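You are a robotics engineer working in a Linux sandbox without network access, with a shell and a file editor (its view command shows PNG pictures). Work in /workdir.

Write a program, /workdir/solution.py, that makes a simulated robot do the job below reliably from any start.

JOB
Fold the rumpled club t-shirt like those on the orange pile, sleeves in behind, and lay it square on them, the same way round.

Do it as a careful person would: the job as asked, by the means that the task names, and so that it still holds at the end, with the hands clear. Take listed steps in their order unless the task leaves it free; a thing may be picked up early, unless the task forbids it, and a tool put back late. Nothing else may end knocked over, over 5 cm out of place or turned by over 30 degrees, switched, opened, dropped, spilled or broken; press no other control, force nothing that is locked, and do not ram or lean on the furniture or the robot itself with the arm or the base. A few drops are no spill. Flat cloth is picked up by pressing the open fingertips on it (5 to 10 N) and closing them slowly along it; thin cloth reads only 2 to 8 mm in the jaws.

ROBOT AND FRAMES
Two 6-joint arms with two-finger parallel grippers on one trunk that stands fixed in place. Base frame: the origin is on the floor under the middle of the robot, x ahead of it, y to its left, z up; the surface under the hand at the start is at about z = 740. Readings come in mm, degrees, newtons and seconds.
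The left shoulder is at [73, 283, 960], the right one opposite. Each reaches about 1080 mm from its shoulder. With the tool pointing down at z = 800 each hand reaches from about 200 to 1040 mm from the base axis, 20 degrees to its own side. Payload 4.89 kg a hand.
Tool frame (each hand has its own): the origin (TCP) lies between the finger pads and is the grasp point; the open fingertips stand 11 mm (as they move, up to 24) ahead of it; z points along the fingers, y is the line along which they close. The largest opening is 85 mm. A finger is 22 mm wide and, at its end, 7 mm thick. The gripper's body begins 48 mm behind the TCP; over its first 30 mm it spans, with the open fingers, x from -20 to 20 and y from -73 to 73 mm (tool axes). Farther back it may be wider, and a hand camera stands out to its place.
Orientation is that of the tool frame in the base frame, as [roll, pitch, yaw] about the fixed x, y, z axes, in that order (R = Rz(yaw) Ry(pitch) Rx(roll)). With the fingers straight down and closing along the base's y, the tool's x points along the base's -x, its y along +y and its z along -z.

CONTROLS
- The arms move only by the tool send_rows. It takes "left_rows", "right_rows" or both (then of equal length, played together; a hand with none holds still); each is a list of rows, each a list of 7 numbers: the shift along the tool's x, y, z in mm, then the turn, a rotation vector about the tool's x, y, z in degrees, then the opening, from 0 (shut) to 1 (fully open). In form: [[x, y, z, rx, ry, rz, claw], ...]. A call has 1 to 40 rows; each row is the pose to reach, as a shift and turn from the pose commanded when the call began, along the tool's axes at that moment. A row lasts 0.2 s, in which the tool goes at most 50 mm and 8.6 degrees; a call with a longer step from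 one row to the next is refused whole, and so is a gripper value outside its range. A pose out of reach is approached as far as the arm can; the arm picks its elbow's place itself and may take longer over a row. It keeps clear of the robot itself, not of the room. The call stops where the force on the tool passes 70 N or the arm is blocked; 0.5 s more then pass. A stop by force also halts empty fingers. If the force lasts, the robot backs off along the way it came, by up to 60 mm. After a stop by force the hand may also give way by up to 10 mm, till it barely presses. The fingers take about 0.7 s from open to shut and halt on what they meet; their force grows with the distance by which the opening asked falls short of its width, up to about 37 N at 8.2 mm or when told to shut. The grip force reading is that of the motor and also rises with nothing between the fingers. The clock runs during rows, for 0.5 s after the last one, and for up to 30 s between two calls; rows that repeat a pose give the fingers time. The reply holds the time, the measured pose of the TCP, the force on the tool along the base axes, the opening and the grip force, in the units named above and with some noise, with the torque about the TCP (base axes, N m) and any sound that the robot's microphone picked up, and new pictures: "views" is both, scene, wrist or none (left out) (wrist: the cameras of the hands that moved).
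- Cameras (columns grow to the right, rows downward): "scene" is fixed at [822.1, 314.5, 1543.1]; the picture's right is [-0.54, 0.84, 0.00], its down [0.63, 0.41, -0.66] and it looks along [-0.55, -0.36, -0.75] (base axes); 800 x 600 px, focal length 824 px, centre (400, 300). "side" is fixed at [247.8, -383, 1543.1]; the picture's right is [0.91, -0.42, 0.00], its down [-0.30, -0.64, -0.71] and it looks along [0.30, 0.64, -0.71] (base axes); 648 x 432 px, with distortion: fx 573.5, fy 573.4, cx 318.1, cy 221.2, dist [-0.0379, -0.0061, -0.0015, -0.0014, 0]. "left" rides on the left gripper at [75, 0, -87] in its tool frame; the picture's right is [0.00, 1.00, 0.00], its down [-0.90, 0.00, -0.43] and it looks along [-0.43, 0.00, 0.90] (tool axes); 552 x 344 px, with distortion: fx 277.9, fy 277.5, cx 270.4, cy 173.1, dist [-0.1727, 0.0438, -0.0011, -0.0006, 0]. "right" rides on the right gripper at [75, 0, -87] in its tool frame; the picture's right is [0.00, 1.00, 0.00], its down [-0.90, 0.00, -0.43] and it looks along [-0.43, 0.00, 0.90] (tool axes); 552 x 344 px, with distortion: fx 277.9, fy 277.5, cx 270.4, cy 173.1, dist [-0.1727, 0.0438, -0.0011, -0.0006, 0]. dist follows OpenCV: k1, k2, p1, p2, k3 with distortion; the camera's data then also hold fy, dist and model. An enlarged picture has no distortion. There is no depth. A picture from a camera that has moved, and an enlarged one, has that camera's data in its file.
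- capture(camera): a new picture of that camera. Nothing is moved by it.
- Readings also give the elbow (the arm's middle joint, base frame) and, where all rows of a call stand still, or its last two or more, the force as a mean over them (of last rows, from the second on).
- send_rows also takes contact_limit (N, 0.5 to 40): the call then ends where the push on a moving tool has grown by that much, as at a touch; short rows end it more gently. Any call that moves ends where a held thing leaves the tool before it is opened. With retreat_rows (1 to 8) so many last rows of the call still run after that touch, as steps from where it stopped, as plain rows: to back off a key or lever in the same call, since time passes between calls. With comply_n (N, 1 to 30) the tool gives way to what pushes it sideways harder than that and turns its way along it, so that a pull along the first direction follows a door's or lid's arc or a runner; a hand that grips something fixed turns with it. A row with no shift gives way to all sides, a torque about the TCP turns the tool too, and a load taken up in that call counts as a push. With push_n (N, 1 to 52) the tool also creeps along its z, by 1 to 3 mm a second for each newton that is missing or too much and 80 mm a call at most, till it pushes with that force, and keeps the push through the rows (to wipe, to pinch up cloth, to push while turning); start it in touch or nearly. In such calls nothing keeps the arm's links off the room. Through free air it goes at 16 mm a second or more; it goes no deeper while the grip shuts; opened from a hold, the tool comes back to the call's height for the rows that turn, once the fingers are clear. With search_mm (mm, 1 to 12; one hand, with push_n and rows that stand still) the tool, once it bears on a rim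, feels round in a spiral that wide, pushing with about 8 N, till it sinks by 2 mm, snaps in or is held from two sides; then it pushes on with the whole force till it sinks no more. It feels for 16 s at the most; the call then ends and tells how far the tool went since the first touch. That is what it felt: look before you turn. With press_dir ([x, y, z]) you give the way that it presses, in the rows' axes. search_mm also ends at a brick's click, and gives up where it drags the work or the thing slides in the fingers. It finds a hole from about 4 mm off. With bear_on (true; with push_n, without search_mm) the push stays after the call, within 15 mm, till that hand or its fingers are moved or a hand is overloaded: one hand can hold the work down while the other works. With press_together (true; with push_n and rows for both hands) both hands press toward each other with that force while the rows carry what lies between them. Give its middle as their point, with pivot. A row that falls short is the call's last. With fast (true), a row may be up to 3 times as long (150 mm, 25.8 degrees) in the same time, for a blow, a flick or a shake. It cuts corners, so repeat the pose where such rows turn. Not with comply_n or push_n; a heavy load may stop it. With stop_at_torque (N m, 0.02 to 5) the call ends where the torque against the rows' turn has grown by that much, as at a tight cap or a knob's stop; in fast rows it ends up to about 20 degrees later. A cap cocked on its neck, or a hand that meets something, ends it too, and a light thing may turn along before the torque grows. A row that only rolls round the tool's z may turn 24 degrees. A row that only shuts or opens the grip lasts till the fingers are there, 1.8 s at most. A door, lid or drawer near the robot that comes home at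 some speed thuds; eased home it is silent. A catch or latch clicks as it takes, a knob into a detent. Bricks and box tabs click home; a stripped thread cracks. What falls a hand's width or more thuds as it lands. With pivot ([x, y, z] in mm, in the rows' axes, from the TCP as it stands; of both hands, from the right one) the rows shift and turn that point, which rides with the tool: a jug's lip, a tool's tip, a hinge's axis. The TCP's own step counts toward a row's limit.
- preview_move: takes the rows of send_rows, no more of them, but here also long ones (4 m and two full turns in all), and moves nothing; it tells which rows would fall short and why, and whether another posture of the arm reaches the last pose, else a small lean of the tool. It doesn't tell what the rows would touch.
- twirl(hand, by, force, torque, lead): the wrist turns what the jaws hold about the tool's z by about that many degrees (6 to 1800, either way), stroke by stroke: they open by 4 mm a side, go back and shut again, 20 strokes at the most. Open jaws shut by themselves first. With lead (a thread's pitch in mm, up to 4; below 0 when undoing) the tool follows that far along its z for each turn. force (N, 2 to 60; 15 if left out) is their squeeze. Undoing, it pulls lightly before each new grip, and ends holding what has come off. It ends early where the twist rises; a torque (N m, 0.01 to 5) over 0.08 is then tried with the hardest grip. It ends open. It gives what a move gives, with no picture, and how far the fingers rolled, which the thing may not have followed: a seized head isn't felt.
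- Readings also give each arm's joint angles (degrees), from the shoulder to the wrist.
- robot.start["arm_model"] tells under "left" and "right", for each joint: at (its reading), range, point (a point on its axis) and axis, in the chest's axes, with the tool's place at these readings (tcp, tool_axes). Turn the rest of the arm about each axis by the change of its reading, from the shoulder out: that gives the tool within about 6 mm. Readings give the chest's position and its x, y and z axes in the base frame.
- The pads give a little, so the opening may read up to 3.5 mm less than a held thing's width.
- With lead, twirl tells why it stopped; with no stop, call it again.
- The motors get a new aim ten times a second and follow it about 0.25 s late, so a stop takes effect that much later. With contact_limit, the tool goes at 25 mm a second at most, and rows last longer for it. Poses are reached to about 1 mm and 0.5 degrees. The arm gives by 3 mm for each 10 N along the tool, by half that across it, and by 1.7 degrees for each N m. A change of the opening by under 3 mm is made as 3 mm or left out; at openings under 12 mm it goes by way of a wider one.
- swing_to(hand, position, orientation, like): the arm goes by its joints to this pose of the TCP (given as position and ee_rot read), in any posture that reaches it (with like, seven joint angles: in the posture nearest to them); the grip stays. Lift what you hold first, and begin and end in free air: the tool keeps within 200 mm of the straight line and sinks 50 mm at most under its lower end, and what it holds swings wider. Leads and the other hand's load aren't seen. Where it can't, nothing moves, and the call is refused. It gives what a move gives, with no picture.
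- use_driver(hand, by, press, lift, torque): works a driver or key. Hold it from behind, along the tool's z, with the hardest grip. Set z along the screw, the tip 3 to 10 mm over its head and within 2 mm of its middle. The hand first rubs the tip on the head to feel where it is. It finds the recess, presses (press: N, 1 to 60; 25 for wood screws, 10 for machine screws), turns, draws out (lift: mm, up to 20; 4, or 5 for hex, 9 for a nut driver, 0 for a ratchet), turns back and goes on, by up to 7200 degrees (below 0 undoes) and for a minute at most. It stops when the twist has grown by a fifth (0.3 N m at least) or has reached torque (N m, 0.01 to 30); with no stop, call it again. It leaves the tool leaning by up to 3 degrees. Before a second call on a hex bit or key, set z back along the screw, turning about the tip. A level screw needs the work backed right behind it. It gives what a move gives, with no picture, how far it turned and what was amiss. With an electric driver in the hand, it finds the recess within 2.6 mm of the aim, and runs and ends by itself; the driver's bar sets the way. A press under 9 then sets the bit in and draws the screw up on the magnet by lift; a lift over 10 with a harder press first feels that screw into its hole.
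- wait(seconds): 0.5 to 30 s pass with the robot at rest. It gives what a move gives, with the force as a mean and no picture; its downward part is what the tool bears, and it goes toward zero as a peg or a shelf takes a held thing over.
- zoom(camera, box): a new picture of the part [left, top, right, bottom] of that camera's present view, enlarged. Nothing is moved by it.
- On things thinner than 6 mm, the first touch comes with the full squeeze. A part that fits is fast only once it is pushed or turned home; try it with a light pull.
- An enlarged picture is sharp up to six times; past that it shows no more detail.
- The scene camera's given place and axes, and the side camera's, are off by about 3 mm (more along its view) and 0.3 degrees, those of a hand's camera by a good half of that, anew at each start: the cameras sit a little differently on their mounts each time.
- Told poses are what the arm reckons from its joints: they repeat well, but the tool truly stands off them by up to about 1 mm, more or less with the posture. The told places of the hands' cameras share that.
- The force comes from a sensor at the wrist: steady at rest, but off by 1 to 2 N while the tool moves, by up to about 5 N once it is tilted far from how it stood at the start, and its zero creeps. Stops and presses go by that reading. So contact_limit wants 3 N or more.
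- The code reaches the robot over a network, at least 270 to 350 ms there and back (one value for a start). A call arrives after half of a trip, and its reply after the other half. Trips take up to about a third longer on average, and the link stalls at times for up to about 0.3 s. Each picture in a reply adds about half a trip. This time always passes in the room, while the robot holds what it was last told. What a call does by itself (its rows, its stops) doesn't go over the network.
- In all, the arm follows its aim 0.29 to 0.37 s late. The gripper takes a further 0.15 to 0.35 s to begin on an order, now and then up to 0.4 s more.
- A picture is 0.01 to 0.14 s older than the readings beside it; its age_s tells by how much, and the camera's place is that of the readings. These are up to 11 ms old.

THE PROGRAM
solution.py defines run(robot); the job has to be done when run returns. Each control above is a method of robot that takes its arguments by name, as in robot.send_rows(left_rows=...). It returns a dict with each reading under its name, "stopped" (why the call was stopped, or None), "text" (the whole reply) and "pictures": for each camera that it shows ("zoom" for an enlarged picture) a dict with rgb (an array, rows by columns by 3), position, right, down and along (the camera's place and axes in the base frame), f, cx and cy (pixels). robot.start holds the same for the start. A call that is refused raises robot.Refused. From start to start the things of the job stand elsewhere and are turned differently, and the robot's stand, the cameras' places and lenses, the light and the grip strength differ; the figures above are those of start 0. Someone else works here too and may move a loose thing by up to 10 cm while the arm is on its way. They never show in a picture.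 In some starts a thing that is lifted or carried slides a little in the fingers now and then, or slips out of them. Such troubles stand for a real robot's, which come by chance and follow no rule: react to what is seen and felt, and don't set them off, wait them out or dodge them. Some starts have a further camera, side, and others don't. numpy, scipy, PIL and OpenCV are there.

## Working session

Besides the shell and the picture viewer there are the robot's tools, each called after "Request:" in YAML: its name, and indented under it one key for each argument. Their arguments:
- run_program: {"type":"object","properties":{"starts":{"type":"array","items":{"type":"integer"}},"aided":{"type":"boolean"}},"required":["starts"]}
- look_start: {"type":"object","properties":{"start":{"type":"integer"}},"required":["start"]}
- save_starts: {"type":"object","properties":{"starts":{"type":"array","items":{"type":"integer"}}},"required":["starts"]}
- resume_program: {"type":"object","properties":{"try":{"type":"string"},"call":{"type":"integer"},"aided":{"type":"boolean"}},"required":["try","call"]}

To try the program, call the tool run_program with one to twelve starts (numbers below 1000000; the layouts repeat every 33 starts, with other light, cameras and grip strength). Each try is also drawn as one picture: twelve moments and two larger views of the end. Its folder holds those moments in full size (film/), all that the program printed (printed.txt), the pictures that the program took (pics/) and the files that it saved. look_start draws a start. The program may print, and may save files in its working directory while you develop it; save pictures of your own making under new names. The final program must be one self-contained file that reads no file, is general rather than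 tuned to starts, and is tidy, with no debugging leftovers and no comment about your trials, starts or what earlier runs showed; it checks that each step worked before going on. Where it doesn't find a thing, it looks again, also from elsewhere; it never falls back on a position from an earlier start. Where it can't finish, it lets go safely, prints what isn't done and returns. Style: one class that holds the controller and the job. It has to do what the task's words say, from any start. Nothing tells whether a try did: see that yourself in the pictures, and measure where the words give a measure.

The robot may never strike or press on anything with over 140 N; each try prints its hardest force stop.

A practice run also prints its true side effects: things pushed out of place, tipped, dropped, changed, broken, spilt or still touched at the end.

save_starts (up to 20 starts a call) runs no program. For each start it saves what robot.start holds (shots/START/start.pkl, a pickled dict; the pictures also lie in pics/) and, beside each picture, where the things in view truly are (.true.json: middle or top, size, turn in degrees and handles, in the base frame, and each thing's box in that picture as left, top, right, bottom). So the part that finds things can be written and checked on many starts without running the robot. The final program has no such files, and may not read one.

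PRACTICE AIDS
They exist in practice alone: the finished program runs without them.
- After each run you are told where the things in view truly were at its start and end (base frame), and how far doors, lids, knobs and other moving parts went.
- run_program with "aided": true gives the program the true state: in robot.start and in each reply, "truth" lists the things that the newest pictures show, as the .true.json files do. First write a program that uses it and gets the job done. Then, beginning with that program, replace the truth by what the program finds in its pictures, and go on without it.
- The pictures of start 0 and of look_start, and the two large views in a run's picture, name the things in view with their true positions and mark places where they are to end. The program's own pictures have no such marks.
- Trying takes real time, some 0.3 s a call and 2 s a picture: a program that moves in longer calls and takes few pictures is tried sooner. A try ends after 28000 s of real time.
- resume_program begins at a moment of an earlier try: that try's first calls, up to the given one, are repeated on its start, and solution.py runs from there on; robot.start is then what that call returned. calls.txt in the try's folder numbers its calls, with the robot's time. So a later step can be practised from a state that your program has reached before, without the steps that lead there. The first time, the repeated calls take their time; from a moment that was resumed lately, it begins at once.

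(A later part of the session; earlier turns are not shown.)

View /workdir/pics/a.png

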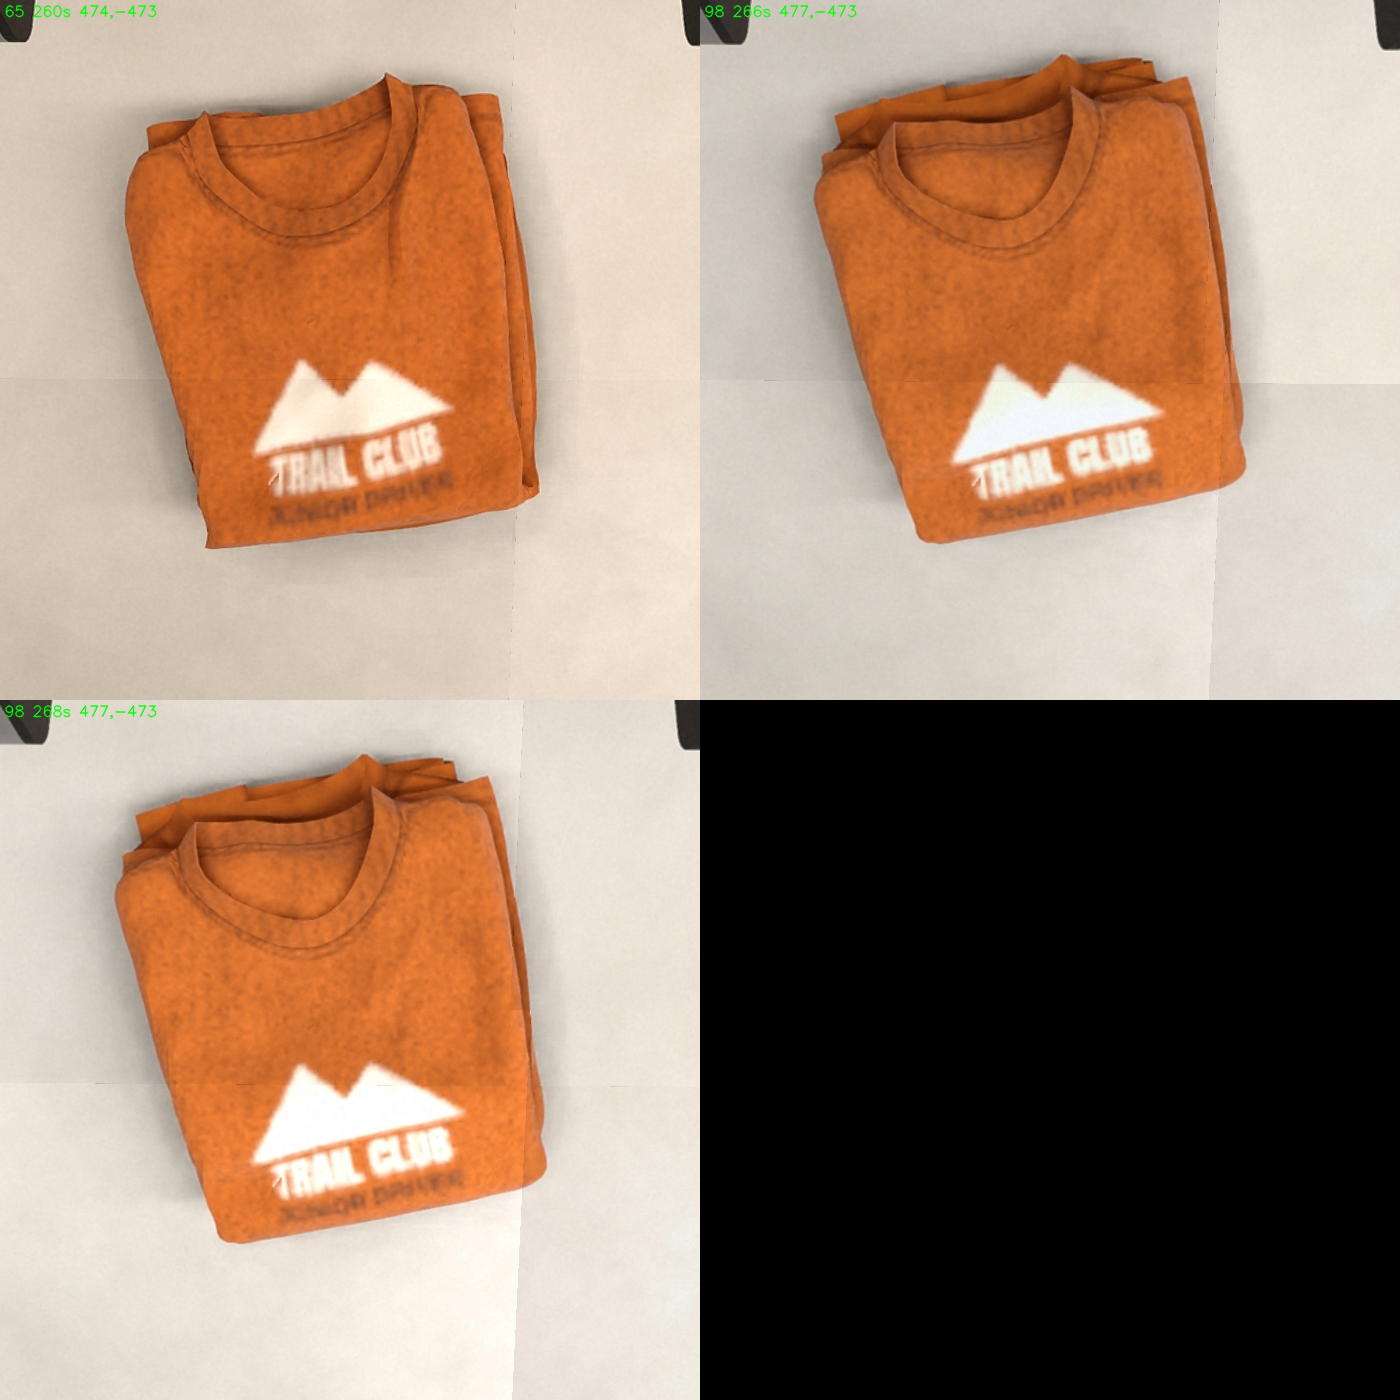

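View /workdir/runs/032_start58975/film.png

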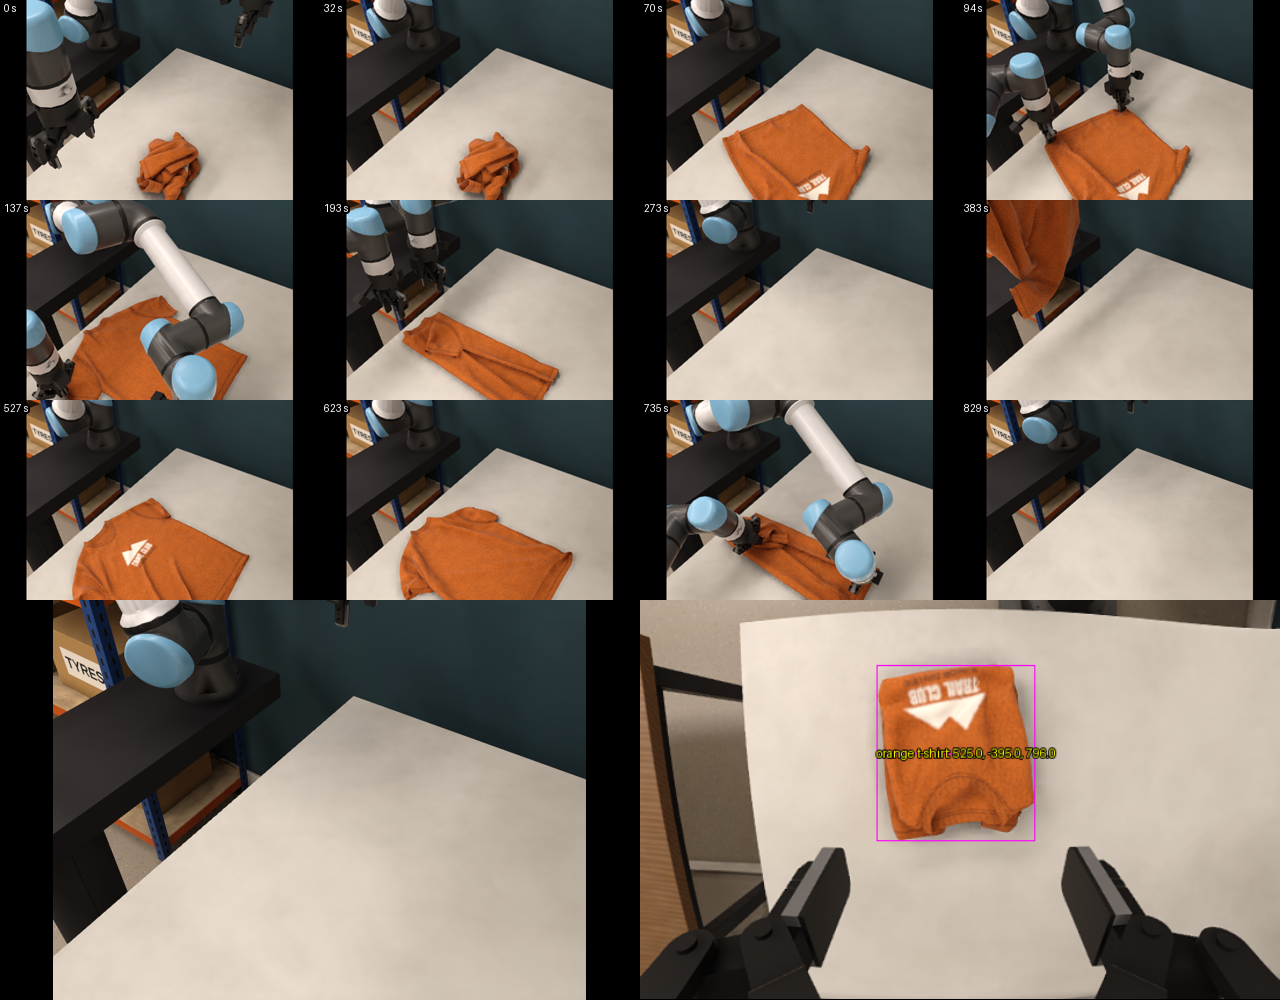

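```bash
cd /workdir/dev; awk '/EVENT stack/{f=1} f{print} /EVENT square/{if(f)exit}' ../runs/033_start98/log.txt | cut -c1-230; echo; awk '/EVENT stack/{f=1} f{print} /EVENT square/{if(f)exit}' ../runs/033_start65/log.txt | cut -c1-230; cp main.py ../solution.py; diff main_v9.py ../solution.py; python3 -m py_compile ../solution.py; python3 -m pyflakes ../solution.py 2>&1 | head; awk 'length>120' ../solution.py | wc -l; grep -n -E "truth|open\(|pickle|imwrite|import time" ../solution.py; grep -c "^class " ../solution.py; cmp main_v9.py ../runs/032_start65/solution.py && echo v9-was-run; head -c $(stat -c%s ../solution.py) ../runs/033_start65/solution.py | cmp - ../solution.py && echo v10-was-run
```

```text
[185 221] EVENT stack
[187 230]   play 13   | l [555, 112, 867, -86, -3, 0] w53.2 g0 F[0, 0, 1] | r [568, -38, 866, 95, -3, 0] w53.2 g0 F[0, 0, 0]
[190 232]   play 2   | l [557, 111, 793, -85, -3, 0] w53.2 g0 F[0, 0, 1] | r [569, -36, 793, 95, -3, 0] w53.2 g0 F[0, 0, 0]
[191 235]   play 3 {'contact_limit': 14}  | l [558, 112, 741, -85, -4, 0] w53.9 g2 F[1, 0, 10] | r [570, -35, 741, 94, -4, -1] w53.9 g2 F[1, 0, 9]
[192 238]   play 10 {'push_n': 6}  | l [581, 114, 748, -86, -3, 0] w7.7 g17 F[-2, 0, 6] | r [594, -33, 750, 94, -3, -1] w7.7 g21 F[-3, 0, 7]
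[194 245]   play 28   | l [606, -382, 1027, -82, -19, 19] w7.3 g16 F[0, 0, 0] | r [627, -529, 1026, 98, -6, -1] w7.3 g20 F[0, 1, 0]
[196 250]   play 15   | l [383, -414, 787, -82, -6, -1] w7.3 g17 F[-6, 1, 12] | r [408, -560, 788, 98, -7, -1] w7.3 g20 F[-4, 1, 18]
[197 251]   play 4   | l [384, -415, 784, -82, -6, -1] w42.5 g0 F[-1, -1, 3] | r [407, -560, 784, 98, -6, -1] w42.5 g0 F[-1, -1, 2]
[199 253]   play 3   | l [375, -415, 869, -82, -1, 1] w42.5 g0 F[0, 0, 0] | r [398, -562, 870, 98, 0, 0] w42.0 g0 F[0, 1, 0]
[201 258]   play 17   | r [379, -473, 1130, 0, 14, 0] w85.1 g0 F[0, 1, 0] | l [438, 335, 1051, 0, 0, 0] w85.1 g0 F[1, 0, 0]
[208 263]   play 4   | r [520, -474, 1130, 0, 14, 0] w85.1 g0 F[0, 1, 1] | l [440, 335, 1051, 0, 0, 0] w85.1 g0 F[1, 0, 0]
[213 263] print height 803.4713814036824
[218 263] EVENT square False

[183 215] EVENT stack
[185 224]   play 13   | l [565, 122, 868, -87, -3, 0] w52.0 g0 F[-1, 0, 1] | r [574, -27, 865, 93, -3, 0] w52.4 g0 F[0, 0, 0]
[188 226]   play 2   | l [566, 122, 792, -87, -3, 0] w52.0 g0 F[-1, 0, 1] | r [574, -26, 793, 93, -3, 0] w52.4 g0 F[0, 0, 1]
[189 229]   play 3 {'contact_limit': 14}  | l [567, 123, 742, -87, -3, 0] w53.1 g2 F[-1, 1, 9] | r [575, -25, 741, 93, -3, -1] w53.1 g2 F[2, -1, 8]
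[190 233]   play 10 {'push_n': 6}  | l [591, 124, 748, -87, -3, 0] w8.7 g13 F[-4, 0, 7] | r [599, -24, 747, 93, -3, 0] w8.1 g13 F[-2, 0, 6]
[192 240]   play 28   | l [599, -379, 1035, -82, -19, 19] w7.6 g10 F[-2, -1, 0] | r [623, -526, 1034, 98, -6, -1] w7.1 g11 F[0, 0, 0]
[194 244]   play 14   | l [383, -411, 791, -82, -6, -1] w8.5 g12 F[2, 0, 5] | r [403, -556, 790, 98, -6, -1] w7.1 g11 F[3, 1, 5]
[195 245]   play 4   | l [382, -411, 791, -82, -6, -1] w42.3 g0 F[-1, -1, 1] | r [402, -556, 792, 98, -6, -1] w42.3 g0 F[1, 0, 0]
[197 247]   play 2   | l [372, -412, 871, -81, 0, 0] w42.3 g0 F[-1, 0, 0] | r [392, -558, 871, 98, 0, 0] w42.3 g0 F[0, -1, 0]
[199 252]   play 17   | r [376, -471, 1130, 0, 14, 0] w85.1 g0 F[1, 0, 0] | l [441, 334, 1047, 0, 0, 0] w85.1 g0 F[-1, 0, 0]
[206 257]   play 4   | r [516, -473, 1131, 0, 14, 0] w85.1 g0 F[0, 0, 0] | l [440, 333, 1050, 0, 0, 0] w85.1 g0 F[-1, 0, 0]
[211 257] print height 810.9487175039642
[216 257] EVENT square True
739c739,740
<         self.move(self.abreast(hanging, max(half, widest / 2), yaws), contact_limit=3.5)
---
>         pulls = (self.abreast(hanging, apart, yaws) for apart in np.linspace(max(half, widest / 2), half, 12))
>         self.move(next(filter(self.rows_along, pulls), up), contact_limit=3.5)      # as wide as the wall allows
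python3.13: No module named pyflakes
0
1
v9-was-run
v10-was-run
```

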